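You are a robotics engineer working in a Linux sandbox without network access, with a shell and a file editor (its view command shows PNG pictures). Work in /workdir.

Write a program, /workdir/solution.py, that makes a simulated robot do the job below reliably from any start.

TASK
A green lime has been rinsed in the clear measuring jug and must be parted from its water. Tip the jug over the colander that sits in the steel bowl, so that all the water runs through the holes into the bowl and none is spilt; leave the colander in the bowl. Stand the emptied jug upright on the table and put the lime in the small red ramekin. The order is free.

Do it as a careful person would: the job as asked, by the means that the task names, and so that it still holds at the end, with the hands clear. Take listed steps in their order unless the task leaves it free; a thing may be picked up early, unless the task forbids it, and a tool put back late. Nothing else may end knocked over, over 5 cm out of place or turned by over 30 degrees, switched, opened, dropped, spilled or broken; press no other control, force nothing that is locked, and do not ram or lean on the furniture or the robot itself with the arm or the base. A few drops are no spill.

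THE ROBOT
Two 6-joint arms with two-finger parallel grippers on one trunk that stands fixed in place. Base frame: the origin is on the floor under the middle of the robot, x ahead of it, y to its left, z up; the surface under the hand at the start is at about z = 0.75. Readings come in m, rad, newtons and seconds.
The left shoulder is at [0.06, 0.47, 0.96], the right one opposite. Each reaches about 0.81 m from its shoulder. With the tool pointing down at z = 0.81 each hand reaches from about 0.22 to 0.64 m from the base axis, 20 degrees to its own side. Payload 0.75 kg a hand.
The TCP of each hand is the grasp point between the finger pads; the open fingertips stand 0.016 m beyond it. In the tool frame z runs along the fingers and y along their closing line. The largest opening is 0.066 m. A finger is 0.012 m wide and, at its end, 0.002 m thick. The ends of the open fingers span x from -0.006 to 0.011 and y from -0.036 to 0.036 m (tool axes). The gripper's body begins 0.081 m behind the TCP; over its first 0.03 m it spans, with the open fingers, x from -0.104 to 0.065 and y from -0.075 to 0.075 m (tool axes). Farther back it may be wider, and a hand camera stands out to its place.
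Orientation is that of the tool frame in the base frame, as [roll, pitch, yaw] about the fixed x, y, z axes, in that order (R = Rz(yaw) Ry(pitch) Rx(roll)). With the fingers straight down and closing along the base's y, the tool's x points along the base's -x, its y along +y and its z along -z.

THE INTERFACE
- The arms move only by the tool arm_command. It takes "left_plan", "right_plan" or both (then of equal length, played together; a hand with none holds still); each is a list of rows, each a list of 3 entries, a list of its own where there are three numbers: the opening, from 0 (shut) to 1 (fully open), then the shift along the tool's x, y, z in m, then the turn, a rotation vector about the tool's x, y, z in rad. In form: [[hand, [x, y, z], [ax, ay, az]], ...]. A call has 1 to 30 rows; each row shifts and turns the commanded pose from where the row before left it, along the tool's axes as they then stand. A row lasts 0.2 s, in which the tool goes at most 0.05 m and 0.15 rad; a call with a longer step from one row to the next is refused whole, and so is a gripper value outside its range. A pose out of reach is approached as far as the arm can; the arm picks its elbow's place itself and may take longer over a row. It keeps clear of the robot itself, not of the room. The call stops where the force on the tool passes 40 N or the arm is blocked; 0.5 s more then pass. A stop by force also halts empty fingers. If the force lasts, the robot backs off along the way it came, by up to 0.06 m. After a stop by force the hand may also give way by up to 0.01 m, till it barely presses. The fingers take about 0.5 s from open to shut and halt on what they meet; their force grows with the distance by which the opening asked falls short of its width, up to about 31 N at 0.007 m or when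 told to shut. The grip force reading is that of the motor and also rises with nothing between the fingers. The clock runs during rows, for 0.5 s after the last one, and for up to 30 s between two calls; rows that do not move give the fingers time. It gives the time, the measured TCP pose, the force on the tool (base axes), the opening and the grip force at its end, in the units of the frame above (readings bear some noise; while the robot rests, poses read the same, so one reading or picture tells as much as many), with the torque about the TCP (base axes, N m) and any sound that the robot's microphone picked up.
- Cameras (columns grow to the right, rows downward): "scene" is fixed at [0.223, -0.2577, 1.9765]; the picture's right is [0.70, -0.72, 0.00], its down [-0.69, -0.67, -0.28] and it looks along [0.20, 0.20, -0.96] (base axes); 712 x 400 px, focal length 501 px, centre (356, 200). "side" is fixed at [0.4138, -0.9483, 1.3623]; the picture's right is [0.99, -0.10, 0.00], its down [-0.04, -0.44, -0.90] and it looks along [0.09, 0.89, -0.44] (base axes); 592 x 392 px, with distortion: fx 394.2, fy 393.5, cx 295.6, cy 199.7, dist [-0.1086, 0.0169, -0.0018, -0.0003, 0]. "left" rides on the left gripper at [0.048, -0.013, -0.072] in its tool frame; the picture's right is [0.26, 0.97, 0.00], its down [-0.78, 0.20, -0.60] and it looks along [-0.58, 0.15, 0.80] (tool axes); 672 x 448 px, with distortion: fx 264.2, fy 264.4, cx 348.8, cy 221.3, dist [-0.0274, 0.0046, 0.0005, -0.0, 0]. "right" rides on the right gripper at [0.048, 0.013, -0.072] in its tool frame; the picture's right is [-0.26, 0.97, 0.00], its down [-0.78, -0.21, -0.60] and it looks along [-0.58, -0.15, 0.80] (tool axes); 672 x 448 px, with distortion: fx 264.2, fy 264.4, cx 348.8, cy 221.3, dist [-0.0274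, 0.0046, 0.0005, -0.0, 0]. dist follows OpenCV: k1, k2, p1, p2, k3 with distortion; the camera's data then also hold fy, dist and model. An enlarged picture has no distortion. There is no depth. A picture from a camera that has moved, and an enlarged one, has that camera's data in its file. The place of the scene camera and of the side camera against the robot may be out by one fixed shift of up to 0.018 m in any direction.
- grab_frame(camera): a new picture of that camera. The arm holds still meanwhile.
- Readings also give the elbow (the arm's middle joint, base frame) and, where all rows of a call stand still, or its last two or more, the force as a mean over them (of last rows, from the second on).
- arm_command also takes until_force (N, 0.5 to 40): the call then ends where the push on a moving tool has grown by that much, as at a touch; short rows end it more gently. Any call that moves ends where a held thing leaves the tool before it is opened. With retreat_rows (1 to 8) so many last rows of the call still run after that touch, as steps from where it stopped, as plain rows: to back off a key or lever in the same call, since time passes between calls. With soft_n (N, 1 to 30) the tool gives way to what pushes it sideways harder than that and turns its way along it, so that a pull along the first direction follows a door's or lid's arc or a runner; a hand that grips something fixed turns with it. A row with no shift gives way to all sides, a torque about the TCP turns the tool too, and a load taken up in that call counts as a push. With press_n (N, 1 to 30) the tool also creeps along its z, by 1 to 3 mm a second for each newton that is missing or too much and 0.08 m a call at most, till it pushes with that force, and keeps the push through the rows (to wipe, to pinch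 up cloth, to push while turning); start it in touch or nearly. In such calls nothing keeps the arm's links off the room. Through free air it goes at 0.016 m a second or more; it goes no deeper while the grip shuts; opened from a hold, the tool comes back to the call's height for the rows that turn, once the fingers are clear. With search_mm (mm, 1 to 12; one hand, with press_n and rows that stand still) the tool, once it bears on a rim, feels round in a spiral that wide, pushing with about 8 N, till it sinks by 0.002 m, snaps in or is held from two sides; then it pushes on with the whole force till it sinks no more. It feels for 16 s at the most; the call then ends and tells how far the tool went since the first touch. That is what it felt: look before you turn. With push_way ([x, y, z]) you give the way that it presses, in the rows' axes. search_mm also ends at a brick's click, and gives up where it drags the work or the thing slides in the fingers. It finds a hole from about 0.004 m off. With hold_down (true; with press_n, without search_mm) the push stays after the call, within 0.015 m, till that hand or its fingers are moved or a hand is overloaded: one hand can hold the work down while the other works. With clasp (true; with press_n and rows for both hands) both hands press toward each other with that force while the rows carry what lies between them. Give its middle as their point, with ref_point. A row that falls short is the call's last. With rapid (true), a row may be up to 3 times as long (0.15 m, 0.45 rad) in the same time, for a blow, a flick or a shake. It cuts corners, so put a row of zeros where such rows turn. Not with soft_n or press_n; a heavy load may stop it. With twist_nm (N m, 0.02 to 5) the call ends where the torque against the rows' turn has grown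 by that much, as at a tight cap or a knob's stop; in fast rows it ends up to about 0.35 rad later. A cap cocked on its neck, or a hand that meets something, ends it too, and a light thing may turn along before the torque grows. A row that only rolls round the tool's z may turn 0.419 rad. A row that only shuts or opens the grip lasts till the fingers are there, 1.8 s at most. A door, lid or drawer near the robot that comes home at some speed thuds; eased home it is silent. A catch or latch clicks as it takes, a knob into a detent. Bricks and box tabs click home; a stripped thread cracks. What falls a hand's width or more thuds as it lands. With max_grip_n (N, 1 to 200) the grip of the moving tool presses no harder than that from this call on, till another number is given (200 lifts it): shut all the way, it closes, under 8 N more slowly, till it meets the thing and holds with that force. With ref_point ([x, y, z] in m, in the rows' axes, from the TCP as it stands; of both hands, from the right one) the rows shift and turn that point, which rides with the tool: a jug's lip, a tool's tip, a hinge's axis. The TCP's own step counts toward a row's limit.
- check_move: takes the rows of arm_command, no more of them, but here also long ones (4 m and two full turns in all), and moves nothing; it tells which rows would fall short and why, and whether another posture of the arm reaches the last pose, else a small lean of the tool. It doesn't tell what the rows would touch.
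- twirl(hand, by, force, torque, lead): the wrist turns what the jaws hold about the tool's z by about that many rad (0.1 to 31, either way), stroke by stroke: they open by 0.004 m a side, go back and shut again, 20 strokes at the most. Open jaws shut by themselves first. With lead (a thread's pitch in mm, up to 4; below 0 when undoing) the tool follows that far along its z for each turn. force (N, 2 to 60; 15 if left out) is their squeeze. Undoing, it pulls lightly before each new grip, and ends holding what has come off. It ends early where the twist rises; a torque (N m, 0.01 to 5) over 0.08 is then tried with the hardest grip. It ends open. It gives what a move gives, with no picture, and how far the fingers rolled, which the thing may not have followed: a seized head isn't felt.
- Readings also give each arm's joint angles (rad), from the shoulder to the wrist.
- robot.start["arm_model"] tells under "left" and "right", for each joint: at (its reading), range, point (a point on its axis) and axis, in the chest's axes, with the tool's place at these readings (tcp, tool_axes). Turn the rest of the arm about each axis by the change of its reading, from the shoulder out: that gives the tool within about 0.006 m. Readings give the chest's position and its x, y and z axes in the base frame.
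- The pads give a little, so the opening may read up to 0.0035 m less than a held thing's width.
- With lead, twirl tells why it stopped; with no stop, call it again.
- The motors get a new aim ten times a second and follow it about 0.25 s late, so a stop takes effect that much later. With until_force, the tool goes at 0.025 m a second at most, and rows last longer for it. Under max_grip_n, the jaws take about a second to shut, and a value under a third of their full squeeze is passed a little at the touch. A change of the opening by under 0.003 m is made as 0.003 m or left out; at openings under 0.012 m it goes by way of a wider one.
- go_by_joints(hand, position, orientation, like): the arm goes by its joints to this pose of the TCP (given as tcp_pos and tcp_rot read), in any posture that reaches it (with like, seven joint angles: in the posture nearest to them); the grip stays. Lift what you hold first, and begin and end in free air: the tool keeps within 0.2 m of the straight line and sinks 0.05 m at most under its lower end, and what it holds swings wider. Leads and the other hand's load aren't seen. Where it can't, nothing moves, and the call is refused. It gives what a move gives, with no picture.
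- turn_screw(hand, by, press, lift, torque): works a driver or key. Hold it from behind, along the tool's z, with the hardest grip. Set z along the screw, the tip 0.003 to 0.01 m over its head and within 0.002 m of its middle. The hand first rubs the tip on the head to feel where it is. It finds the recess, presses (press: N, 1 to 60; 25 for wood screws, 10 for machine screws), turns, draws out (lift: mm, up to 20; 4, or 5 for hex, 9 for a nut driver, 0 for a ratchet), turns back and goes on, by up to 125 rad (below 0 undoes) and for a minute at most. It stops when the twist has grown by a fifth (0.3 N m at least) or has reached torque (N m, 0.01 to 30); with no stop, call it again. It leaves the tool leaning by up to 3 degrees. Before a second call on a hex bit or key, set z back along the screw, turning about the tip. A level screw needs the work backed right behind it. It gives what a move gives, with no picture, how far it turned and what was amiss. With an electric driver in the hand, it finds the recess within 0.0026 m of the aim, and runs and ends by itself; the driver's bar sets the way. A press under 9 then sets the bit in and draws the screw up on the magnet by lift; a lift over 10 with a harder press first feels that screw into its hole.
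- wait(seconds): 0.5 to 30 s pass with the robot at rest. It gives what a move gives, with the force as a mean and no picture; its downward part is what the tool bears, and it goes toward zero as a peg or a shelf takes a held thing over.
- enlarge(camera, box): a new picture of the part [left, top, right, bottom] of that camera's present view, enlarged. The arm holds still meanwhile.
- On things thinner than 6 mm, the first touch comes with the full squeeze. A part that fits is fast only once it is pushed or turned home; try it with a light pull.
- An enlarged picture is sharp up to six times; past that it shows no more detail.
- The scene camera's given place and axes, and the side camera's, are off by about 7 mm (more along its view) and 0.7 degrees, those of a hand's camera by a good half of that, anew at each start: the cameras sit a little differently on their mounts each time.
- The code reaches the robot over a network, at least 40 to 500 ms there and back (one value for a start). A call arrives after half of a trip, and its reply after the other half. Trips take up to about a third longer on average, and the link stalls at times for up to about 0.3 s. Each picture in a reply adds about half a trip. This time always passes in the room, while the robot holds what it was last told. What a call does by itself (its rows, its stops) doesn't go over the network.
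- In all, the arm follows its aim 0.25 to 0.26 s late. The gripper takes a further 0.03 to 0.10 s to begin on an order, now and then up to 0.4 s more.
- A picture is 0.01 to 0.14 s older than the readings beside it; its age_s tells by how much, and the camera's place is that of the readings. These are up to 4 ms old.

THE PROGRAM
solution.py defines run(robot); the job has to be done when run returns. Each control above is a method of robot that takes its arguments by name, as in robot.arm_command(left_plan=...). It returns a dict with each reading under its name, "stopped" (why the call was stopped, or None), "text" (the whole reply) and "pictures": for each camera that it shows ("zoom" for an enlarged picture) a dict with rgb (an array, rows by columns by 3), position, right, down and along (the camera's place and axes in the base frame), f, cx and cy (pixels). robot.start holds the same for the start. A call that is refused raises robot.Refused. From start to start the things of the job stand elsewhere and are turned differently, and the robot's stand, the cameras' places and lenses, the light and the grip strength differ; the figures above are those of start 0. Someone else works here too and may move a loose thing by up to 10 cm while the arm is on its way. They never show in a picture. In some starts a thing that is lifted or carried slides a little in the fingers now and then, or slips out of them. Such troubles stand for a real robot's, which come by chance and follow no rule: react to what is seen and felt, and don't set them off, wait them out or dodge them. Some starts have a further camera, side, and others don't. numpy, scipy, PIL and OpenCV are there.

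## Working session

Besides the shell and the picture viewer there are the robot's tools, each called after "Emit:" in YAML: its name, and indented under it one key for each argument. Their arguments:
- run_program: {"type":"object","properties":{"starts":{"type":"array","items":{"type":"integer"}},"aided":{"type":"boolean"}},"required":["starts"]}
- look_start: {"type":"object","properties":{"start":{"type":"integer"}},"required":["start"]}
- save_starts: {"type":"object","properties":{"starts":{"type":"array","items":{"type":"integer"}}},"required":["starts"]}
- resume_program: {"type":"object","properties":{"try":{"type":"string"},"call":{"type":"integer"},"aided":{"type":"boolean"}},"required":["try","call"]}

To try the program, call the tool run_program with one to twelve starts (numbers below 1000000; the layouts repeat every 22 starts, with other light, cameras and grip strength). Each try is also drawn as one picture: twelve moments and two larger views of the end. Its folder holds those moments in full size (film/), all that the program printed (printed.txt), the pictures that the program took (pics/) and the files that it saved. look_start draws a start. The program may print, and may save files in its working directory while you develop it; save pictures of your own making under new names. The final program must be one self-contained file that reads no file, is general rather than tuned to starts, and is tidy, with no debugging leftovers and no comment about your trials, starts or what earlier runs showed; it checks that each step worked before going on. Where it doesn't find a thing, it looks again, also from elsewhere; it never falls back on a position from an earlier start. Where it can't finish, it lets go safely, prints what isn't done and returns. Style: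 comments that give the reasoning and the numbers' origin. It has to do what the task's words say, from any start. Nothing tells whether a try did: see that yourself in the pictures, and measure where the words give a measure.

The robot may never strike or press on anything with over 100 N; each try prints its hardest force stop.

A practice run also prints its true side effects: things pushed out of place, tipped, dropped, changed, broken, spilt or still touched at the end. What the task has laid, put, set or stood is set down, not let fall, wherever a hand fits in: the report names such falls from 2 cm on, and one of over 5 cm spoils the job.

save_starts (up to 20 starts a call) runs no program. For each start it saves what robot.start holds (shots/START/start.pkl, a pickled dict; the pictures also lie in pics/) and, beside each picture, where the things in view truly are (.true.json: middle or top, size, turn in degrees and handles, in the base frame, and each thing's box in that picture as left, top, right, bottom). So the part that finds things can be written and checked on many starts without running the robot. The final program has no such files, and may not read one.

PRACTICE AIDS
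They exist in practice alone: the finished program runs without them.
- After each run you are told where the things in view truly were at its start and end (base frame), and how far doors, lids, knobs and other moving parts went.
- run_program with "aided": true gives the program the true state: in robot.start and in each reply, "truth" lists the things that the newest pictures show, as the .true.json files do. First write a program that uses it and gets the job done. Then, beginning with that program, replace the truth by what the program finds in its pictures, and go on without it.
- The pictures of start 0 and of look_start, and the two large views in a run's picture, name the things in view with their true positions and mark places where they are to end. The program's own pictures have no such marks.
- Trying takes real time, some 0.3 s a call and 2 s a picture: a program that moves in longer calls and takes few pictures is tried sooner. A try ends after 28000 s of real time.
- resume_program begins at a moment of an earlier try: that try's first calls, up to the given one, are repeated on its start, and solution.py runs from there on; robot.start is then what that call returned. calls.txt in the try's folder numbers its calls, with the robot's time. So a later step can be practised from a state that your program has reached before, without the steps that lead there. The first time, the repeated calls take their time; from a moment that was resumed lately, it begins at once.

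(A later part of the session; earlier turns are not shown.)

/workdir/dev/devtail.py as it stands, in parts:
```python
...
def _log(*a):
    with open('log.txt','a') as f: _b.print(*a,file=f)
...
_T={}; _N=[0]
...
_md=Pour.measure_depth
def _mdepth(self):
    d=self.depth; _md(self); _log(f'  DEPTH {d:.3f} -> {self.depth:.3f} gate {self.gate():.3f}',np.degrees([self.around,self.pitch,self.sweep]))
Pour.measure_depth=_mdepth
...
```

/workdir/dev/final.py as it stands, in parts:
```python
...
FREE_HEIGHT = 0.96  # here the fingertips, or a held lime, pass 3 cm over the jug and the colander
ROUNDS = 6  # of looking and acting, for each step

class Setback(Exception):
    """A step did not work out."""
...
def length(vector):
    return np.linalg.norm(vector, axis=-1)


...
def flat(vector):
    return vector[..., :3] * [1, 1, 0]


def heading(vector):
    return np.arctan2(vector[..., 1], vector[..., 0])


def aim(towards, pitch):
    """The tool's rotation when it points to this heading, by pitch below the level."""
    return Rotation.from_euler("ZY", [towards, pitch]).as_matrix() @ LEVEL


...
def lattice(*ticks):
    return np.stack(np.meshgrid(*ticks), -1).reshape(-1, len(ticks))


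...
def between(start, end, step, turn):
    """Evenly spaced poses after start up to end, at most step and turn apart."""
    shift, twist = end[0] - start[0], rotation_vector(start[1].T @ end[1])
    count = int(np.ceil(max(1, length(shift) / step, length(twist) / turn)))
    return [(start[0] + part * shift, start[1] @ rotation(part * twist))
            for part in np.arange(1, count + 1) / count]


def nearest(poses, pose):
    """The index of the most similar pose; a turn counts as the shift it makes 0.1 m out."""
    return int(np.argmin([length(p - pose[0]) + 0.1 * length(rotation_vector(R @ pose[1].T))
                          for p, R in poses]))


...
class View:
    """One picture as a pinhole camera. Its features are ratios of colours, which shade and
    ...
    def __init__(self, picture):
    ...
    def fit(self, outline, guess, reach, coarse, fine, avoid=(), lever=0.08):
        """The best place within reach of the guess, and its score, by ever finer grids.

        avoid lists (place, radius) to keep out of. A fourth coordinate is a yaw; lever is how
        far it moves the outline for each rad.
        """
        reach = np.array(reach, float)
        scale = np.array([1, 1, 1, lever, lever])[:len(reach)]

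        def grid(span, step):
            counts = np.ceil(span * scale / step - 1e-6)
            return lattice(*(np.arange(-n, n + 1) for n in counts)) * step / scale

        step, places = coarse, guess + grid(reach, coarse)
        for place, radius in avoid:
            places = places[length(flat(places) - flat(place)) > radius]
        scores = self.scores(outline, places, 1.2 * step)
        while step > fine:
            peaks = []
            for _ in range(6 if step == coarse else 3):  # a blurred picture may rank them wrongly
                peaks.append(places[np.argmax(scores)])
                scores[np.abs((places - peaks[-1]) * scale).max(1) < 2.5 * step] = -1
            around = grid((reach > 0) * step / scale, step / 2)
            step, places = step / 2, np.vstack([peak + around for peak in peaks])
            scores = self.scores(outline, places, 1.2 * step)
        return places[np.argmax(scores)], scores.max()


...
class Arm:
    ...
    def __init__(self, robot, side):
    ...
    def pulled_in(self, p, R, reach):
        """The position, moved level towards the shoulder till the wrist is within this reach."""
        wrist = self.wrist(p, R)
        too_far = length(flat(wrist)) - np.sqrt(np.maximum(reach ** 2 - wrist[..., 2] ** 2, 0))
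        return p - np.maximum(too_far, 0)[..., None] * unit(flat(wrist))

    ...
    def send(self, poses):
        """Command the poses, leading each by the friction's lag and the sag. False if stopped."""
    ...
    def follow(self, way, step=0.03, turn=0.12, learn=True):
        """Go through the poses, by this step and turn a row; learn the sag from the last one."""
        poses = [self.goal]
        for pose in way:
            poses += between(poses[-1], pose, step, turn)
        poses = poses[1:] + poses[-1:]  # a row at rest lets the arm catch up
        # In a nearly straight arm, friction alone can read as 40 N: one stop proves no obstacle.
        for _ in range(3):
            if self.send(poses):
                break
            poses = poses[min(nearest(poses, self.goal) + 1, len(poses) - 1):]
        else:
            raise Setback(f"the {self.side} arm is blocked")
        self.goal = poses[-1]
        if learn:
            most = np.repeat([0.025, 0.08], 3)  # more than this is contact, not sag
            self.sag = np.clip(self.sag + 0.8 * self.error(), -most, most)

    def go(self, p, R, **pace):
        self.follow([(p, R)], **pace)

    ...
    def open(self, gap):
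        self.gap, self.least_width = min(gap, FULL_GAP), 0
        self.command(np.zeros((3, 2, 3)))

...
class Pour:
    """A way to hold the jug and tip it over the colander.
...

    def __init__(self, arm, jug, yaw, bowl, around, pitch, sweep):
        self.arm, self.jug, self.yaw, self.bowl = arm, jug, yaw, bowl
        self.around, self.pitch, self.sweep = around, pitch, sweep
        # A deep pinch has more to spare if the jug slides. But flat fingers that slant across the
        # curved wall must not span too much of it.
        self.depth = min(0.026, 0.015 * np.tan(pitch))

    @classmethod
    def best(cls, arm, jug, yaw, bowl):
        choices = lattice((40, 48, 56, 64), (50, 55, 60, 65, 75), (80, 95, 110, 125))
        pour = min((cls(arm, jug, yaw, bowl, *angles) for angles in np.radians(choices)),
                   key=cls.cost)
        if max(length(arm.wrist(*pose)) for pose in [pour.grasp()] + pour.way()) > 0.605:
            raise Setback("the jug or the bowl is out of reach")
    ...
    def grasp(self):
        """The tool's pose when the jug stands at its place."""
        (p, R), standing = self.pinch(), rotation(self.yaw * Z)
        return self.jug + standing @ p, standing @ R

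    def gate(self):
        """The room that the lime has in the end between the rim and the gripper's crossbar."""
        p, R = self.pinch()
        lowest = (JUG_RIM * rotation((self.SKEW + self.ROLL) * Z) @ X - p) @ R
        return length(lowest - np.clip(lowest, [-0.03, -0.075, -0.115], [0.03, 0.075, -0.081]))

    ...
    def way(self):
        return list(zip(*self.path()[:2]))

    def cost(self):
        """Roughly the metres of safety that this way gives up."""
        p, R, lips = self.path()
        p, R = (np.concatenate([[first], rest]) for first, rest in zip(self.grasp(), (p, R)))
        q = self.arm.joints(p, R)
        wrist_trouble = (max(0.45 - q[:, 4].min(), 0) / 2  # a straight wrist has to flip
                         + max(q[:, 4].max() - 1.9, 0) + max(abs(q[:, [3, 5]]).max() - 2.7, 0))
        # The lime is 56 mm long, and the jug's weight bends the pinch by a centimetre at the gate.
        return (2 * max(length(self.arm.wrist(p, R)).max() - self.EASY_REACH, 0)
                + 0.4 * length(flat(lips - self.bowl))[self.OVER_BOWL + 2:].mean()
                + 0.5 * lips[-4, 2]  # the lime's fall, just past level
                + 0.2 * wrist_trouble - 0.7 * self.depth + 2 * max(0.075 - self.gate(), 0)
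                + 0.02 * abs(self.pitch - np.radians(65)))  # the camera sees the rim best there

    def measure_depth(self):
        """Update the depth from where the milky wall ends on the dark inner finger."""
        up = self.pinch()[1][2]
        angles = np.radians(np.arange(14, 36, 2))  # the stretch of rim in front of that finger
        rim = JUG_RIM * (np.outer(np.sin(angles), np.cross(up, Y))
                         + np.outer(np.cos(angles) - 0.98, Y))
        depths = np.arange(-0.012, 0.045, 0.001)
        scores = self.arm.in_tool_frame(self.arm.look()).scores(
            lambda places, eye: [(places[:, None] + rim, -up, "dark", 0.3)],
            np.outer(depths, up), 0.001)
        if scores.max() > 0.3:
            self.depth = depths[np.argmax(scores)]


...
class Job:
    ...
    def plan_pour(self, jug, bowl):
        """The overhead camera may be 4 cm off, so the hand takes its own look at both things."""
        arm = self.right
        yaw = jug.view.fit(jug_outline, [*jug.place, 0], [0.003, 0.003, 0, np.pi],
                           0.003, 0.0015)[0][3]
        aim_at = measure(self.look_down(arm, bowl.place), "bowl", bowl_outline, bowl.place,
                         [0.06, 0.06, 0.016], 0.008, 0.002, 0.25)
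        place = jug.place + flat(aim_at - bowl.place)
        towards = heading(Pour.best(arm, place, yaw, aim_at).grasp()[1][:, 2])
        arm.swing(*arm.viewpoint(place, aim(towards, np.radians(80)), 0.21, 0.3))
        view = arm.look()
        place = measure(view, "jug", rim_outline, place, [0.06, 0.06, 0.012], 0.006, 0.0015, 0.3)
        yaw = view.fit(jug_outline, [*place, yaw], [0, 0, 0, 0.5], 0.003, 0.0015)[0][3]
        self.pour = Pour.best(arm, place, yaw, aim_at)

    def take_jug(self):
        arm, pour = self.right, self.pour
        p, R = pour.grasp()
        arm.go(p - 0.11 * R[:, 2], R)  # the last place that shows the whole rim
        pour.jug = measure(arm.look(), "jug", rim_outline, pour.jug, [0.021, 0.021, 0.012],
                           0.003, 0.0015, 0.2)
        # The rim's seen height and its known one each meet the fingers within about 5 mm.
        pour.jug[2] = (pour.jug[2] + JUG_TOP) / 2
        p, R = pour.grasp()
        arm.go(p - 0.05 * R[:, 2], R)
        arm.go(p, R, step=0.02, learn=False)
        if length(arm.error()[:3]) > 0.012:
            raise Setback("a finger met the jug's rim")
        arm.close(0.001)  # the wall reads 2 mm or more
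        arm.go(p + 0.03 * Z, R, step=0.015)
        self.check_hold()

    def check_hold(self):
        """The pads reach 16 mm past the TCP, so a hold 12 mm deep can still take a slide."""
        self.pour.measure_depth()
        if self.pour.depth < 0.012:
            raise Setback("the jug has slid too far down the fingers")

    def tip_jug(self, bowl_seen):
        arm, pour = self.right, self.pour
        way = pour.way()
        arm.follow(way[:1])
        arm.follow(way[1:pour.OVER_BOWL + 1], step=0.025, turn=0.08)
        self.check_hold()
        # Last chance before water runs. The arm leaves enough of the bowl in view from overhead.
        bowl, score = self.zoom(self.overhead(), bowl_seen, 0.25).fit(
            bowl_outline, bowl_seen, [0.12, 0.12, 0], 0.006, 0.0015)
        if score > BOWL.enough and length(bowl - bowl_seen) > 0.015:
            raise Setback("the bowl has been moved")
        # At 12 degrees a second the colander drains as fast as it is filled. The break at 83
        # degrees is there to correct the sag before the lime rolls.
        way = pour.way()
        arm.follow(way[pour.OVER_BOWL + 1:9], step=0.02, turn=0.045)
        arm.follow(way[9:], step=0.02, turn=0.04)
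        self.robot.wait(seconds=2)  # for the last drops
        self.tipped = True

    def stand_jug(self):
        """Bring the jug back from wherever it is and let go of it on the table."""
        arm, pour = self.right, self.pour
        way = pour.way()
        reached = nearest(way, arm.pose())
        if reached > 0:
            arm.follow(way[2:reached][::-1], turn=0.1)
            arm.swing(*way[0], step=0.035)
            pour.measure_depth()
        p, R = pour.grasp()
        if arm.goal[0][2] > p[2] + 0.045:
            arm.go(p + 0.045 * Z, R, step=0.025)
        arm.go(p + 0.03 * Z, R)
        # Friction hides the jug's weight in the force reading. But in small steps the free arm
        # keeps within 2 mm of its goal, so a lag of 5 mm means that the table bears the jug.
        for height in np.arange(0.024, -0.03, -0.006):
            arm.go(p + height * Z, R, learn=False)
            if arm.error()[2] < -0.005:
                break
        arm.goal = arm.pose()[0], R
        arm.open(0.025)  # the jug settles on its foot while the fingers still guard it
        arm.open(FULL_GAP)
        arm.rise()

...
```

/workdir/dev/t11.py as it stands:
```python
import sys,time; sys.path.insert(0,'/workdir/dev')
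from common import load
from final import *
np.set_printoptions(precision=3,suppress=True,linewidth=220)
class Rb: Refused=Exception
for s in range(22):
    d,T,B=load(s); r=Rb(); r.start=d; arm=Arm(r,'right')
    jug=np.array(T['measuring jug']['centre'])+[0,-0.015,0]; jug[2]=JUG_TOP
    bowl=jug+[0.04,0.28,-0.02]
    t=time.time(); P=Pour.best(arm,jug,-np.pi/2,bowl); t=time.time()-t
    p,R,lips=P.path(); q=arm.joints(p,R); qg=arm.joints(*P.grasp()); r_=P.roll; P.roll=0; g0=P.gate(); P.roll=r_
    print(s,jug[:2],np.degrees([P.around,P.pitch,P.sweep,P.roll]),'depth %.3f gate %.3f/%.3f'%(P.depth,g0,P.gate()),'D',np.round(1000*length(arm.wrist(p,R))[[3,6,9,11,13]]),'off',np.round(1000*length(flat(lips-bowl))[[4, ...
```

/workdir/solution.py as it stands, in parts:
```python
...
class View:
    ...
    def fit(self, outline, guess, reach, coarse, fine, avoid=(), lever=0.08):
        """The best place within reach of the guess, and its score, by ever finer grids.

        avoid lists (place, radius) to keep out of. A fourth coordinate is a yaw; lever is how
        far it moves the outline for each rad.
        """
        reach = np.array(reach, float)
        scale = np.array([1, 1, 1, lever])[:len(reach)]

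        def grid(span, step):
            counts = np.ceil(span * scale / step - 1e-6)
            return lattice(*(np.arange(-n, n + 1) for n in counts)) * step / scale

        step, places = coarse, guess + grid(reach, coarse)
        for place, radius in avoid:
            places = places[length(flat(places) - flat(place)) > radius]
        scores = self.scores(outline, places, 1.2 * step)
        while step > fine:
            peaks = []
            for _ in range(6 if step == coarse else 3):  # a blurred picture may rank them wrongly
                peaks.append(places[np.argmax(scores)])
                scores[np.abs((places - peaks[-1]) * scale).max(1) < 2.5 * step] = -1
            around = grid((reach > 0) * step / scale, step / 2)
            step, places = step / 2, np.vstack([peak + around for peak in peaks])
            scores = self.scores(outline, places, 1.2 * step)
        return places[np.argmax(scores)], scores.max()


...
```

```bash
cd /workdir && python - <<'EOF'
import re
s=open('dev/final.py').read()
def rep(a,b):
    global s
    assert s.count(a)==1,(s.count(a),a)
    s=s.replace(a,b)
rep("np.array([1, 1, 1, lever, lever])","np.array([1, 1, 1, lever])")
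rep('''        # In a nearly straight arm, friction alone can read as 40 N: one stop proves no obstacle.
        for _ in range(3):
            if self.send(poses):
                break
            poses = poses[min(nearest(poses, self.goal) + 1, len(poses) - 1):]
        else:
            raise Setback(f"the {self.side} arm is blocked")
''','''        # In a nearly straight arm, friction alone can read as 40 N. So it takes three stops at
        # one place, or very many, to prove an obstacle.
        stops = []
        while not self.send(poses):
            stops.append(self.goal[0])
            if len(stops) > 8 or len(stops) > 2 and length(stops[-1] - stops[-3]) < 0.015:
                raise Setback(f"the {self.side} arm is blocked")
            poses = poses[min(nearest(poses, self.goal) + 1, len(poses) - 1):]
''')
rep('''    def __init__(self, arm, jug, yaw, bowl, around, pitch, sweep):
        self.arm, self.jug, self.yaw, self.bowl = arm, jug, yaw, bowl
        self.around, self.pitch, self.sweep = around, pitch, sweep
        # A deep pinch has more to spare if the jug slides. But flat fingers that slant across the
        # curved wall must not span too much of it.
        self.depth = min(0.026, 0.015 * np.tan(pitch))

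    @classmethod
    def best(cls, arm, jug, yaw, bowl):
        choices = lattice((40, 48, 56, 64), (50, 55, 60, 65, 75), (80, 95, 110, 125))
        pour = min((cls(arm, jug, yaw, bowl, *angles) for angles in np.radians(choices)),
                   key=cls.cost)
''','''    def __init__(self, arm, jug, yaw, bowl, depth, around, pitch, sweep):
        self.arm, self.jug, self.yaw, self.bowl = arm, jug, yaw, bowl
        self.depth, self.around, self.pitch, self.sweep = depth, around, pitch, sweep

    @classmethod
    def best(cls, arm, jug, yaw, bowl, depth):
        choices = lattice((40, 48, 56, 64), (50, 55, 60, 65, 75), (80, 95, 110, 125))
        pour = min((cls(arm, jug, yaw, bowl, depth, *angles) for angles in np.radians(choices)),
                   key=cls.cost)
''')
rep('''                + 0.2 * wrist_trouble - 0.7 * self.depth + 2 * max(0.075 - self.gate(), 0)
                + 0.02 * abs(self.pitch - np.radians(65)))  # the camera sees the rim best there
''','''                + 0.2 * wrist_trouble + 2 * max(0.072 - self.gate(), 0)
                + 0.04 * max(np.radians(65) - self.pitch, 0))  # slanting pads fit the wall less
''')
rep('''        depths = np.arange(-0.012, 0.045, 0.001)''','''        depths = np.arange(-0.014, 0.05, 0.001)''')
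rep('''        place = jug.place + flat(aim_at - bowl.place)
        towards = heading(Pour.best(arm, place, yaw, aim_at).grasp()[1][:, 2])
''','''        place = jug.place + flat(aim_at - bowl.place)
        # A deep pinch has more to spare if the jug slides; a shallow one gives a lime that has
        # stayed behind more room to pass.
        depth = 0.02 if self.tipped else 0.03
        towards = heading(Pour.best(arm, place, yaw, aim_at, depth).grasp()[1][:, 2])
''')
rep("self.pour = Pour.best(arm, place, yaw, aim_at)","self.pour = Pour.best(arm, place, yaw, aim_at, depth)")
rep('''        arm.go(p - 0.11 * R[:, 2], R)  # the last place that shows the whole rim
''','''        # The last place that shows the whole rim. Only from steeply above is it told from the foot.
        steep = aim(heading(R[:, 2]), np.radians(78))
        arm.go(arm.pulled_in(p - 0.11 * steep[:, 2], steep, arm.REACH), steep)
''')
rep('''        arm.go(p - 0.05 * R[:, 2], R)
        arm.go(p, R, step=0.02, learn=False)
''','''        arm.go(p - 0.09 * R[:, 2], R)
        arm.go(p - 0.06 * R[:, 2], R)
        arm.go(p, R, step=0.02, learn=False)
''')
rep('''        arm.go(p + 0.03 * Z, R, step=0.015)
        self.check_hold()

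''','''        # A jug that has begun to slide can only be saved by standing it down at once.
        for pose in between((p, R), pour.way()[0], 0.02, 0.1):
            arm.go(*pose, step=0.01)
            self.check_hold()

''')
rep('''        arm.follow(way[:1])
        arm.follow(way[1:pour.OVER_BOWL + 1], step=0.025, turn=0.08)
''','''        arm.follow(way[:pour.OVER_BOWL + 1], step=0.025, turn=0.08)
''')
rep('''        if arm.goal[0][2] > p[2] + 0.045:
            arm.go(p + 0.045 * Z, R, step=0.025)
        arm.go(p + 0.03 * Z, R)
''','''        for height in (0.045, 0.03):
            if arm.goal[0][2] > p[2] + height:
                arm.go(p + height * Z, R, step=0.025)
''')
rep("for height in np.arange(0.024, -0.03, -0.006):","for height in np.arange(arm.goal[0][2] - p[2] - 0.006, -0.04, -0.006):")
rep("ROUNDS = 6 ","ROUNDS = 8 ")
open('dev/final.py','w').write(s)

s=open('dev/devtail.py').read()
rep('''    d=self.depth; _md(self); _log(f'  DEPTH {d:.3f} -> {self.depth:.3f} gate {self.gate():.3f}',np.degrees([self.around,self.pitch,self.sweep]))''',
'''    d=self.depth; _md(self); T=_T.get('measuring jug'); td=T['centre'][2]+0.073-self.arm.pose()[0][2] if T else 0
    _log(f'  DEPTH v{_N[0]-1} {d:.3f} -> {self.depth:.3f} true {td:.3f} score {_S[0]:.2f} gate {self.gate():.3f}',np.degrees([self.around,self.pitch,self.sweep]))
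    cv2.imwrite(f'v{_N[0]-1:02d}.jpg',_S[1])
_S=[0,None]; _sc=View.scores
def _scores(self,*a):
    r=_sc(self,*a); _S[:]=r.max(),self.im; return r
View.scores=_scores''')
open('dev/devtail.py','w').write(s)
s=open('dev/t11.py').read()
rep("bowl); t=time","bowl,0.03); t=time")
rep("; r_=P.roll; P.roll=0; g0=P.gate(); P.roll=r_","; g0=0")
rep("P.sweep,P.roll]","P.sweep]")
open('dev/t11.py','w').write(s)
EOF
cd dev && python t11.py
```

```text
0 [ 0.38  -0.193] [ 40.  65. 125.] depth 0.030 gate 0.000/0.073 D [570. 570. 539. 517. 523.] off [37. 17. 20. 20. 20.] z [950. 912. 912. 912.] q4 0.43 0.59..1.13 q3 -0.1..2.4 q5 -0.8..0.4 0.1s
1 [ 0.38  -0.198] [ 40.  65. 125.] depth 0.030 gate 0.000/0.073 D [570. 570. 535. 512. 519.] off [33. 19. 20. 20. 20.] z [950. 912. 912. 912.] q4 0.43 0.59..1.14 q3 -0.1..2.4 q5 -0.8..0.4 0.1s
2 [ 0.384 -0.25 ] [ 40.  75. 125.] depth 0.030 gate 0.000/0.069 D [570. 559. 520. 498. 506.] off [24. 20. 20. 20. 20.] z [950. 912. 912. 919.] q4 0.63 0.80..1.37 q3 -0.0..2.3 q5 -0.7..0.3 0.1s
3 [ 0.38  -0.342] [56. 65. 80.] depth 0.030 gate 0.000/0.070 D [523. 514. 512. 507. 528.] off [20. 20. 20. 20. 20.] z [950. 912. 912. 918.] q4 0.46 1.04..1.83 q3 0.3..1.9 q5 -1.0..-0.2 0.1s
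4 [ 0.38  -0.204] [ 40.  65. 125.] depth 0.030 gate 0.000/0.073 D [570. 568. 530. 508. 514.] off [29. 20. 20. 20. 20.] z [950. 912. 912. 912.] q4 0.42 0.59..1.15 q3 -0.1..2.4 q5 -0.8..0.4 0.1s
5 [ 0.467 -0.25 ] [ 40.  65. 125.] depth 0.030 gate 0.000/0.073 D [570. 570. 547. 524. 530.] off [44. 17. 20. 20. 20.] z [950. 912. 912. 912.] q4 0.46 0.59..1.11 q3 0.0..2.3 q5 -0.7..0.4 0.1s
6 [ 0.482 -0.2  ] [ 56.  65. 125.] depth 0.030 gate 0.000/0.070 D [570. 570. 570. 559. 562.] off [69. 40. 18. 20. 20.] z [950. 912. 912. 918.] q4 0.55 0.62..1.07 q3 0.2..2.5 q5 -1.1..-0.1 0.1s
7 [ 0.38  -0.125] [ 56.  65. 125.] depth 0.030 gate 0.000/0.070 D [570. 570. 570. 562. 565.] off [72. 43. 19. 20. 20.] z [950. 912. 912. 918.] q4 0.48 0.62..1.04 q3 0.0..2.5 q5 -1.1..0.0 0.1s
8 [ 0.43  -0.267] [ 48.  65. 110.] depth 0.030 gate 0.000/0.072 D [570. 554. 530. 513. 526.] off [19. 20. 20. 20. 20.] z [950. 912. 912. 915.] q4 0.42 0.89..1.35 q3 0.1..2.2 q5 -0.9..-0.2 0.1s
9 [ 0.38  -0.131] [ 48.  65. 125.] depth 0.030 gate 0.000/0.072 D [570. 570. 570. 562. 566.] off [75. 44. 19. 20. 20.] z [950. 912. 912. 915.] q4 0.49 0.60..1.01 q3 -0.1..2.4 q5 -0.9..0.2 0.1s
10 [ 0.431 -0.3  ] [ 48.  65. 125.] depth 0.030 gate 0.000/0.072 D [570. 516. 480. 457. 462.] off [20. 20. 20. 20. 20.] z [950. 912. 912. 915.] q4 0.42 0.57..1.30 q3 0.2..2.4 q5 -1.2..0.1 0.1s
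11 [ 0.541 -0.2  ] [ 56.  55. 125.] depth 0.030 gate 0.000/0.072 D [570. 572. 570. 570. 570.] off [75. 55. 32. 17. 18.] z [950. 912. 912. 914.] q4 0.46 0.45..0.91 q3 0.3..2.6 q5 -1.3..-0.1 0.1s
12 [ 0.38 -0.34] [56. 65. 80.] depth 0.030 gate 0.000/0.070 D [524. 515. 513. 508. 529.] off [20. 20. 20. 20. 20.] z [950. 912. 912. 918.] q4 0.45 1.04..1.82 q3 0.3..1.9 q5 -1.0..-0.2 0.1s
13 [ 0.43 -0.24] [ 40.  65. 125.] depth 0.030 gate 0.000/0.073 D [570. 569. 531. 508. 514.] off [29. 20. 20. 20. 20.] z [950. 912. 912. 912.] q4 0.42 0.59..1.15 q3 0.0..2.4 q5 -0.8..0.4 0.1s
14 [ 0.366 -0.25 ] [ 40.  75. 125.] depth 0.030 gate 0.000/0.069 D [570. 549. 510. 488. 496.] off [18. 20. 20. 20. 20.] z [950. 912. 912. 919.] q4 0.61 0.79..1.39 q3 -0.0..2.3 q5 -0.7..0.3 0.1s
15 [ 0.43  -0.176] [ 48.  65. 125.] depth 0.030 gate 0.000/0.072 D [570. 570. 570. 551. 556.] off [66. 35. 18. 20. 20.] z [950. 912. 912. 915.] q4 0.48 0.60..1.05 q3 0.0..2.4 q5 -0.9..0.2 0.1s
16 [ 0.344 -0.2  ] [ 40.  65. 110.] depth 0.030 gate 0.000/0.073 D [570. 566. 541. 526. 541.] off [25. 20. 20. 20. 20.] z [950. 912. 912. 912.] q4 0.41 0.87..1.31 q3 -0.1..2.1 q5 -0.7..0.3 0.1s
17 [ 0.38  -0.179] [ 40.  65. 125.] depth 0.030 gate 0.000/0.073 D [570. 570. 551. 528. 534.] off [48. 19. 20. 20. 20.] z [950. 912. 912. 912.] q4 0.45 0.59..1.10 q3 -0.1..2.3 q5 -0.7..0.4 0.1s
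18 [ 0.38  -0.282] [ 40.  75. 110.] depth 0.030 gate 0.000/0.069 D [570. 552. 526. 511. 526.] off [20. 20. 20. 20. 20.] z [950. 912. 912. 919.] q4 0.60 1.08..1.55 q3 0.0..2.1 q5 -0.6..0.1 0.1s
19 [ 0.478 -0.25 ] [ 40.  65. 125.] depth 0.030 gate 0.000/0.073 D [570. 570. 554. 531. 537.] off [51. 21. 20. 20. 20.] z [950. 912. 912. 912.] q4 0.48 0.59..1.09 q3 0.1..2.3 q5 -0.7..0.4 0.1s
20 [ 0.43  -0.335] [48. 65. 95.] depth 0.030 gate 0.000/0.072 D [553. 527. 515. 506. 526.] off [20. 20. 20. 20. 20.] z [950. 912. 912. 915.] q4 0.44 0.99..1.59 q3 0.2..2.0 q5 -0.9..-0.2 0.1s
21 [ 0.377 -0.35 ] [56. 65. 80.] depth 0.030 gate 0.000/0.070 D [515. 506. 504. 499. 521.] off [20. 20. 20. 20. 20.] z [950. 912. 912. 918.] q4 0.46 1.05..1.84 q3 0.3..1.9 q5 -1.0..-0.2 0.1s
```

```bash
cd /workdir && python - <<'EOF'
s=open('dev/final.py').read()
a='''                + 0.04 * max(np.radians(65) - self.pitch, 0))  # slanting pads fit the wall less
'''
b='''                + 0.04 * abs(self.pitch - np.radians(65)))  # flatter pads fit the curved wall badly
'''
assert a in s
s=s.replace(a,b)
a="(50, 55, 60, 65, 75)"
assert a in s
s=s.replace(a,"(50, 55, 60, 65)")
s=s.replace("0.04 * abs(self.pitch - np.radians(65)))  # flatter pads fit the curved wall badly","0.04 * np.cos(self.pitch))  # slanting pads fit the curved wall badly")
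open('dev/final.py','w').write(s)
EOF
cd dev && python t11.py | cut -c1-150; cd .. && cat dev/final.py dev/devtail.py > solution.py
```

```text
0 [ 0.38  -0.193] [ 40.  65. 125.] depth 0.030 gate 0.000/0.073 D [570. 570. 539. 517. 523.] off [37. 17. 20. 20. 20.] z [950. 912. 912. 912.] q4 0.43
1 [ 0.38  -0.198] [ 40.  65. 125.] depth 0.030 gate 0.000/0.073 D [570. 570. 535. 512. 519.] off [33. 19. 20. 20. 20.] z [950. 912. 912. 912.] q4 0.43
2 [ 0.384 -0.25 ] [ 40.  65. 110.] depth 0.030 gate 0.000/0.073 D [570. 547. 522. 507. 522.] off [19. 20. 20. 20. 20.] z [950. 912. 912. 912.] q4 0.38
3 [ 0.38  -0.342] [56. 65. 80.] depth 0.030 gate 0.000/0.070 D [523. 514. 512. 507. 528.] off [20. 20. 20. 20. 20.] z [950. 912. 912. 918.] q4 0.46 1.
4 [ 0.38  -0.204] [ 40.  65. 125.] depth 0.030 gate 0.000/0.073 D [570. 568. 530. 508. 514.] off [29. 20. 20. 20. 20.] z [950. 912. 912. 912.] q4 0.42
5 [ 0.467 -0.25 ] [ 40.  65. 125.] depth 0.030 gate 0.000/0.073 D [570. 570. 547. 524. 530.] off [44. 17. 20. 20. 20.] z [950. 912. 912. 912.] q4 0.46
6 [ 0.482 -0.2  ] [ 56.  60. 125.] depth 0.030 gate 0.000/0.071 D [570. 570. 570. 550. 551.] off [56. 30. 18. 20. 20.] z [950. 912. 912. 916.] q4 0.44
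7 [ 0.38  -0.125] [ 56.  65. 125.] depth 0.030 gate 0.000/0.070 D [570. 570. 570. 562. 565.] off [72. 43. 19. 20. 20.] z [950. 912. 912. 918.] q4 0.48
8 [ 0.43  -0.267] [ 48.  65. 110.] depth 0.030 gate 0.000/0.072 D [570. 554. 530. 513. 526.] off [19. 20. 20. 20. 20.] z [950. 912. 912. 915.] q4 0.42
9 [ 0.38  -0.131] [ 48.  65. 125.] depth 0.030 gate 0.000/0.072 D [570. 570. 570. 562. 566.] off [75. 44. 19. 20. 20.] z [950. 912. 912. 915.] q4 0.49
10 [ 0.431 -0.3  ] [ 48.  65. 125.] depth 0.030 gate 0.000/0.072 D [570. 516. 480. 457. 462.] off [20. 20. 20. 20. 20.] z [950. 912. 912. 915.] q4 0.4
11 [ 0.541 -0.2  ] [ 56.  55. 125.] depth 0.030 gate 0.000/0.072 D [570. 572. 570. 570. 570.] off [75. 55. 32. 17. 18.] z [950. 912. 912. 914.] q4 0.4
12 [ 0.38 -0.34] [56. 65. 80.] depth 0.030 gate 0.000/0.070 D [524. 515. 513. 508. 529.] off [20. 20. 20. 20. 20.] z [950. 912. 912. 918.] q4 0.45 1.0
13 [ 0.43 -0.24] [ 40.  65. 125.] depth 0.030 gate 0.000/0.073 D [570. 569. 531. 508. 514.] off [29. 20. 20. 20. 20.] z [950. 912. 912. 912.] q4 0.42 
14 [ 0.366 -0.25 ] [40. 65. 95.] depth 0.030 gate 0.000/0.073 D [570. 557. 546. 539. 561.] off [20. 20. 20. 20. 20.] z [950. 912. 912. 912.] q4 0.36 0
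15 [ 0.43  -0.176] [ 48.  65. 125.] depth 0.030 gate 0.000/0.072 D [570. 570. 570. 551. 556.] off [66. 35. 18. 20. 20.] z [950. 912. 912. 915.] q4 0.4
16 [ 0.344 -0.2  ] [ 40.  65. 110.] depth 0.030 gate 0.000/0.073 D [570. 566. 541. 526. 541.] off [25. 20. 20. 20. 20.] z [950. 912. 912. 912.] q4 0.4
17 [ 0.38  -0.179] [ 40.  65. 125.] depth 0.030 gate 0.000/0.073 D [570. 570. 551. 528. 534.] off [48. 19. 20. 20. 20.] z [950. 912. 912. 912.] q4 0.4
18 [ 0.38  -0.282] [48. 65. 95.] depth 0.030 gate 0.000/0.072 D [560. 534. 522. 513. 533.] off [20. 20. 20. 20. 20.] z [950. 912. 912. 915.] q4 0.36 0
19 [ 0.478 -0.25 ] [ 40.  65. 125.] depth 0.030 gate 0.000/0.073 D [570. 570. 554. 531. 537.] off [51. 21. 20. 20. 20.] z [950. 912. 912. 912.] q4 0.4
20 [ 0.43  -0.335] [48. 65. 95.] depth 0.030 gate 0.000/0.072 D [553. 527. 515. 506. 526.] off [20. 20. 20. 20. 20.] z [950. 912. 912. 915.] q4 0.44 0
21 [ 0.377 -0.35 ] [56. 65. 80.] depth 0.030 gate 0.000/0.070 D [515. 506. 504. 499. 521.] off [20. 20. 20. 20. 20.] z [950. 912. 912. 918.] q4 0.46 1
```

Emit:
run_program:
  starts: [0,1,2,4,6,8,10,17,18,19,20,21]
  aided: true

```text
start 0: the program ran to its end; ended at 133 s after 94 calls; force stops 0; side effects: none; picture: runs/017_start0/film.png
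truly, at the start (base frame, m): measuring jug middle [0.38, -0.178, 0.822], turned 90.0 degrees; steel mixing bowl middle [0.42, 0.087, 0.812], turned 90.0 degrees; side table top top [0.52, 0.03, 0.75], turned 90.0 degrees; lime middle [0.38, -0.193, 0.777], turned 90.0 degrees; ramekin middle [0.467, 0.321, 0.773], turned -117.0 degrees; colander middle [0.42, 0.087, 0.824], turned 90.0 degrees
truly, at the end (base frame, m): measuring jug middle [0.383, -0.164, 0.822], turned 104.0 degrees; steel mixing bowl middle [0.42, 0.087, 0.812], turned 90.0 degrees; side table top top [0.52, 0.03, 0.75], turned 90.0 degrees; lime middle [0.457, 0.322, 0.779], turned 31.0 degrees; ramekin middle [0.467, 0.321, 0.773], turned -116.0 degrees
Done.

start 1: the program ran to its end; ended at 173 s after 95 calls; force stops 0; side effects: none; picture: runs/017_start1/film.png
truly, at the start (base frame, m): measuring jug middle [0.38, -0.183, 0.822], turned 90.0 degrees; steel mixing bowl middle [0.42, 0.082, 0.812], turned 90.0 degrees; side table top top [0.52, 0.03, 0.75], turned 90.0 degrees; lime middle [0.38, -0.198, 0.777], turned 90.0 degrees; ramekin middle [0.245, 0.368, 0.773], turned 94.0 degrees; colander middle [0.42, 0.082, 0.824], turned 90.0 degrees
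truly, at the end (base frame, m): measuring jug middle [0.39, -0.175, 0.822], turned 95.0 degrees; steel mixing bowl middle [0.42, 0.082, 0.812], turned 90.0 degrees; side table top top [0.52, 0.03, 0.75], turned 90.0 degrees; lime middle [0.248, 0.373, 0.782], turned -42.0 degrees; ramekin middle [0.245, 0.368, 0.773], turned 94.0 degrees
Done.

start 2: the program ran to its end; ended at 128 s after 95 calls; force stops 0; side effects: none; picture: runs/017_start2/film.png
truly, at the start (base frame, m): measuring jug middle [0.384, -0.235, 0.822], turned 90.0 degrees; steel mixing bowl middle [0.424, 0.03, 0.812], turned 90.0 degrees; side table top top [0.47, 0.03, 0.75], turned 90.0 degrees; lime middle [0.384, -0.25, 0.777], turned 90.0 degrees; ramekin middle [0.324, 0.422, 0.773], turned 104.0 degrees; colander middle [0.424, 0.03, 0.824], turned 90.0 degrees
truly, at the end (base frame, m): measuring jug middle [0.388, -0.222, 0.822], turned 105.0 degrees; steel mixing bowl middle [0.424, 0.03, 0.812], turned 90.0 degrees; side table top top [0.47, 0.03, 0.75], turned 90.0 degrees; lime middle [0.316, 0.428, 0.781], turned -164.0 degrees; ramekin middle [0.324, 0.422, 0.773], turned 105.0 degrees
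Done.

start 4: the program ran to its end; ended at 140 s after 95 calls; force stops 0; side effects: none; picture: runs/017_start4/film.png
truly, at the start (base frame, m): measuring jug middle [0.38, -0.189, 0.822], turned 90.0 degrees; steel mixing bowl middle [0.42, 0.076, 0.812], turned 90.0 degrees; side table top top [0.52, -0.02, 0.75], turned 90.0 degrees; lime middle [0.38, -0.204, 0.777], turned 90.0 degrees; ramekin middle [0.428, 0.294, 0.773], turned 171.0 degrees; colander middle [0.42, 0.076, 0.824], turned 90.0 degrees
truly, at the end (base frame, m): measuring jug middle [0.39, -0.181, 0.822], turned 97.0 degrees; steel mixing bowl middle [0.42, 0.075, 0.812], turned 90.0 degrees; side table top top [0.52, -0.02, 0.75], turned 90.0 degrees; lime middle [0.422, 0.285, 0.779], turned -81.0 degrees; ramekin middle [0.427, 0.294, 0.773], turned 171.0 degrees
Done.

start 6: the program ran to its end; ended at 157 s after 94 calls; force stops 0; side effects: none; picture: runs/017_start6/film.png
truly, at the start (base frame, m): measuring jug middle [0.482, -0.185, 0.822], turned 90.0 degrees; steel mixing bowl middle [0.522, 0.08, 0.812], turned 90.0 degrees; side table top top [0.47, 0.08, 0.75], turned 90.0 degrees; lime middle [0.482, -0.2, 0.777], turned 90.0 degrees; ramekin middle [0.47, 0.429, 0.773], turned -99.0 degrees; colander middle [0.522, 0.08, 0.824], turned 90.0 degrees
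truly, at the end (base frame, m): measuring jug middle [0.476, -0.178, 0.822], turned 88.0 degrees; steel mixing bowl middle [0.522, 0.08, 0.812], turned 90.0 degrees; side table top top [0.47, 0.08, 0.75], turned 90.0 degrees; lime middle [0.471, 0.421, 0.78], turned 8.0 degrees; ramekin middle [0.47, 0.429, 0.773], turned -98.0 degrees
Done.

start 8: the program ran to its end; ended at 507 s after 307 calls; force stops 0; side effects: none; picture: runs/017_start8/film.png
truly, at the start (base frame, m): measuring jug middle [0.43, -0.252, 0.822], turned 90.0 degrees; steel mixing bowl middle [0.47, 0.013, 0.812], turned 90.0 degrees; lime middle [0.43, -0.267, 0.777], turned 90.0 degrees; ramekin middle [0.315, 0.249, 0.773], turned -92.0 degrees; colander middle [0.47, 0.013, 0.824], turned 90.0 degrees
truly, at the end (base frame, m): measuring jug middle [0.435, -0.247, 0.822], turned 87.0 degrees; steel mixing bowl middle [0.47, 0.013, 0.812], turned 90.0 degrees; lime middle [0.438, -0.269, 0.775], turned -10.0 degrees; ramekin middle [0.315, 0.249, 0.773], turned -92.0 degrees
Setback: the jug has slid too far down the fingers.
Setback: the jug is nowhere to be seen.
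Setback: the jug is nowhere to be seen.
Setback: the jug is nowhere to be seen.
Setback: the jug is nowhere to be seen.
Setback: the jug is nowhere to be seen.
Setback: the jug is nowhere to be seen.
Setback: the jug is nowhere to be seen.
Setback: the lime is nowhere to be seen.
Setback: the lime is nowhere to be seen.
Setback: the lime is nowhere to be seen.
Setback: the lime is nowhere to be seen.
Setback: the lime is nowhere to be seen.
Setback: the lime is nowhere to be seen.
Setback: the lime is nowhere to be seen.
Setback: the lime is nowhere to be seen.
Not done: emptying the jug over the colander and standing it upright; putting the lime in the ramekin.

start 10: the program ran to its end; ended at 144 s after 99 calls; force stops 0; side effects: none; picture: runs/017_start10/film.png
truly, at the start (base frame, m): measuring jug middle [0.431, -0.285, 0.822], turned 90.0 degrees; steel mixing bowl middle [0.471, -0.02, 0.812], turned 90.0 degrees; side table top top [0.67, -0.02, 0.75], turned 90.0 degrees; lime middle [0.431, -0.3, 0.777], turned 90.0 degrees; ramekin middle [0.491, 0.294, 0.773], turned -54.0 degrees; colander middle [0.471, -0.02, 0.824], turned 90.0 degrees
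truly, at the end (base frame, m): measuring jug middle [0.434, -0.275, 0.822], turned 98.0 degrees; steel mixing bowl middle [0.471, -0.02, 0.812], turned 90.0 degrees; side table top top [0.67, -0.02, 0.75], turned 90.0 degrees; lime middle [0.494, 0.292, 0.779], turned 130.0 degrees; ramekin middle [0.491, 0.292, 0.773], turned -54.0 degrees
Done.

start 17: the program ran to its end; ended at 119 s after 91 calls; force stops 0; side effects: none; picture: runs/017_start17/film.png
truly, at the start (base frame, m): measuring jug middle [0.38, -0.164, 0.822], turned 90.0 degrees; steel mixing bowl middle [0.42, 0.101, 0.812], turned 90.0 degrees; side table top top [0.52, 0.03, 0.75], turned 90.0 degrees; lime middle [0.38, -0.179, 0.777], turned 90.0 degrees; ramekin middle [0.412, 0.393, 0.773], turned -14.0 degrees; colander middle [0.42, 0.101, 0.824], turned 90.0 degrees
truly, at the end (base frame, m): measuring jug middle [0.389, -0.154, 0.822], turned 106.0 degrees; steel mixing bowl middle [0.42, 0.101, 0.812], turned 90.0 degrees; side table top top [0.52, 0.03, 0.75], turned 90.0 degrees; lime middle [0.414, 0.397, 0.781], turned 164.0 degrees; ramekin middle [0.412, 0.393, 0.773], turned -14.0 degrees
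Done.

start 18: the program ran to its end; ended at 130 s after 94 calls; force stops 0; side effects: none; picture: runs/017_start18/film.png
truly, at the start (base frame, m): measuring jug middle [0.38, -0.267, 0.822], turned 90.0 degrees; steel mixing bowl middle [0.42, -0.002, 0.812], turned 90.0 degrees; side table top top [0.52, 0.03, 0.75], turned 90.0 degrees; lime middle [0.38, -0.282, 0.777], turned 90.0 degrees; ramekin middle [0.312, 0.375, 0.773], turned 177.0 degrees; colander middle [0.42, -0.002, 0.824], turned 90.0 degrees
truly, at the end (base frame, m): measuring jug middle [0.398, -0.276, 0.822], turned 91.0 degrees; steel mixing bowl middle [0.422, -0.001, 0.812], turned 87.0 degrees; side table top top [0.52, 0.03, 0.75], turned 90.0 degrees; lime middle [0.306, 0.377, 0.781], turned 154.0 degrees; ramekin middle [0.313, 0.376, 0.773], turned 177.0 degrees
Done.

start 19: the program ran to its end; ended at 126 s after 94 calls; force stops 0; side effects: none; picture: runs/017_start19/film.png
truly, at the start (base frame, m): measuring jug middle [0.478, -0.235, 0.822], turned 90.0 degrees; steel mixing bowl middle [0.518, 0.03, 0.812], turned 90.0 degrees; side table top top [0.52, 0.03, 0.75], turned 90.0 degrees; lime middle [0.478, -0.25, 0.777], turned 90.0 degrees; ramekin middle [0.55, 0.352, 0.773], turned -103.0 degrees; colander middle [0.518, 0.03, 0.824], turned 90.0 degrees
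truly, at the end (base frame, m): measuring jug middle [0.486, -0.219, 0.822], turned 99.0 degrees; steel mixing bowl middle [0.518, 0.03, 0.812], turned 90.0 degrees; side table top top [0.52, 0.03, 0.75], turned 90.0 degrees; lime middle [0.542, 0.36, 0.782], turned -12.0 degrees; ramekin middle [0.549, 0.353, 0.773], turned -103.0 degrees
Done.

start 20: the program ran to its end; ended at 142 s after 100 calls; force stops 0; side effects: none; picture: runs/017_start20/film.png
truly, at the start (base frame, m): measuring jug middle [0.43, -0.32, 0.822], turned 90.0 degrees; steel mixing bowl middle [0.47, -0.055, 0.812], turned 90.0 degrees; side table top top [0.57, 0.03, 0.75], turned 90.0 degrees; lime middle [0.43, -0.335, 0.777], turned 90.0 degrees; ramekin middle [0.357, 0.206, 0.773], turned -143.0 degrees; colander middle [0.47, -0.055, 0.824], turned 90.0 degrees
truly, at the end (base frame, m): measuring jug middle [0.446, -0.305, 0.822], turned 112.0 degrees; steel mixing bowl middle [0.47, -0.055, 0.812], turned 90.0 degrees; side table top top [0.57, 0.03, 0.75], turned 90.0 degrees; lime middle [0.353, 0.208, 0.782], turned 169.0 degrees; ramekin middle [0.354, 0.206, 0.773], turned -142.0 degrees
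Done.

start 21: the program ran to its end; ended at 438 s after 274 calls; force stops 0; side effects: none; picture: runs/017_start21/film.png
truly, at the start (base frame, m): measuring jug middle [0.377, -0.335, 0.822], turned 90.0 degrees; steel mixing bowl middle [0.417, -0.07, 0.812], turned 90.0 degrees; side table top top [0.62, -0.07, 0.75], turned 90.0 degrees; lime middle [0.377, -0.35, 0.777], turned 90.0 degrees; ramekin middle [0.361, 0.332, 0.773], turned -146.0 degrees; colander middle [0.417, -0.07, 0.824], turned 90.0 degrees
truly, at the end (base frame, m): measuring jug middle [0.377, -0.335, 0.822], turned 90.0 degrees; steel mixing bowl middle [0.417, -0.07, 0.812], turned 90.0 degrees; side table top top [0.62, -0.07, 0.75], turned 90.0 degrees; lime middle [0.377, -0.35, 0.777], turned 90.0 degrees; ramekin middle [0.361, 0.332, 0.773], turned -146.0 degrees
Setback: the jug is not where it was.
Setback: the jug is not where it was.
Setback: the jug is not where it was.
Setback: the jug is not where it was.
Setback: the jug is not where it was.
Setback: the jug is not where it was.
Setback: the jug is not where it was.
Setback: the jug is not where it was.
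Setback: the lime is nowhere to be seen.
Setback: the lime is nowhere to be seen.
Setback: the lime is nowhere to be seen.
Setback: the lime is nowhere to be seen.
Setback: the lime is nowhere to be seen.
Setback: the lime is nowhere to be seen.
Setback: the lime is nowhere to be seen.
Setback: the lime is nowhere to be seen.
Not done: emptying the jug over the colander and standing it upright; putting the lime in the ramekin.
```

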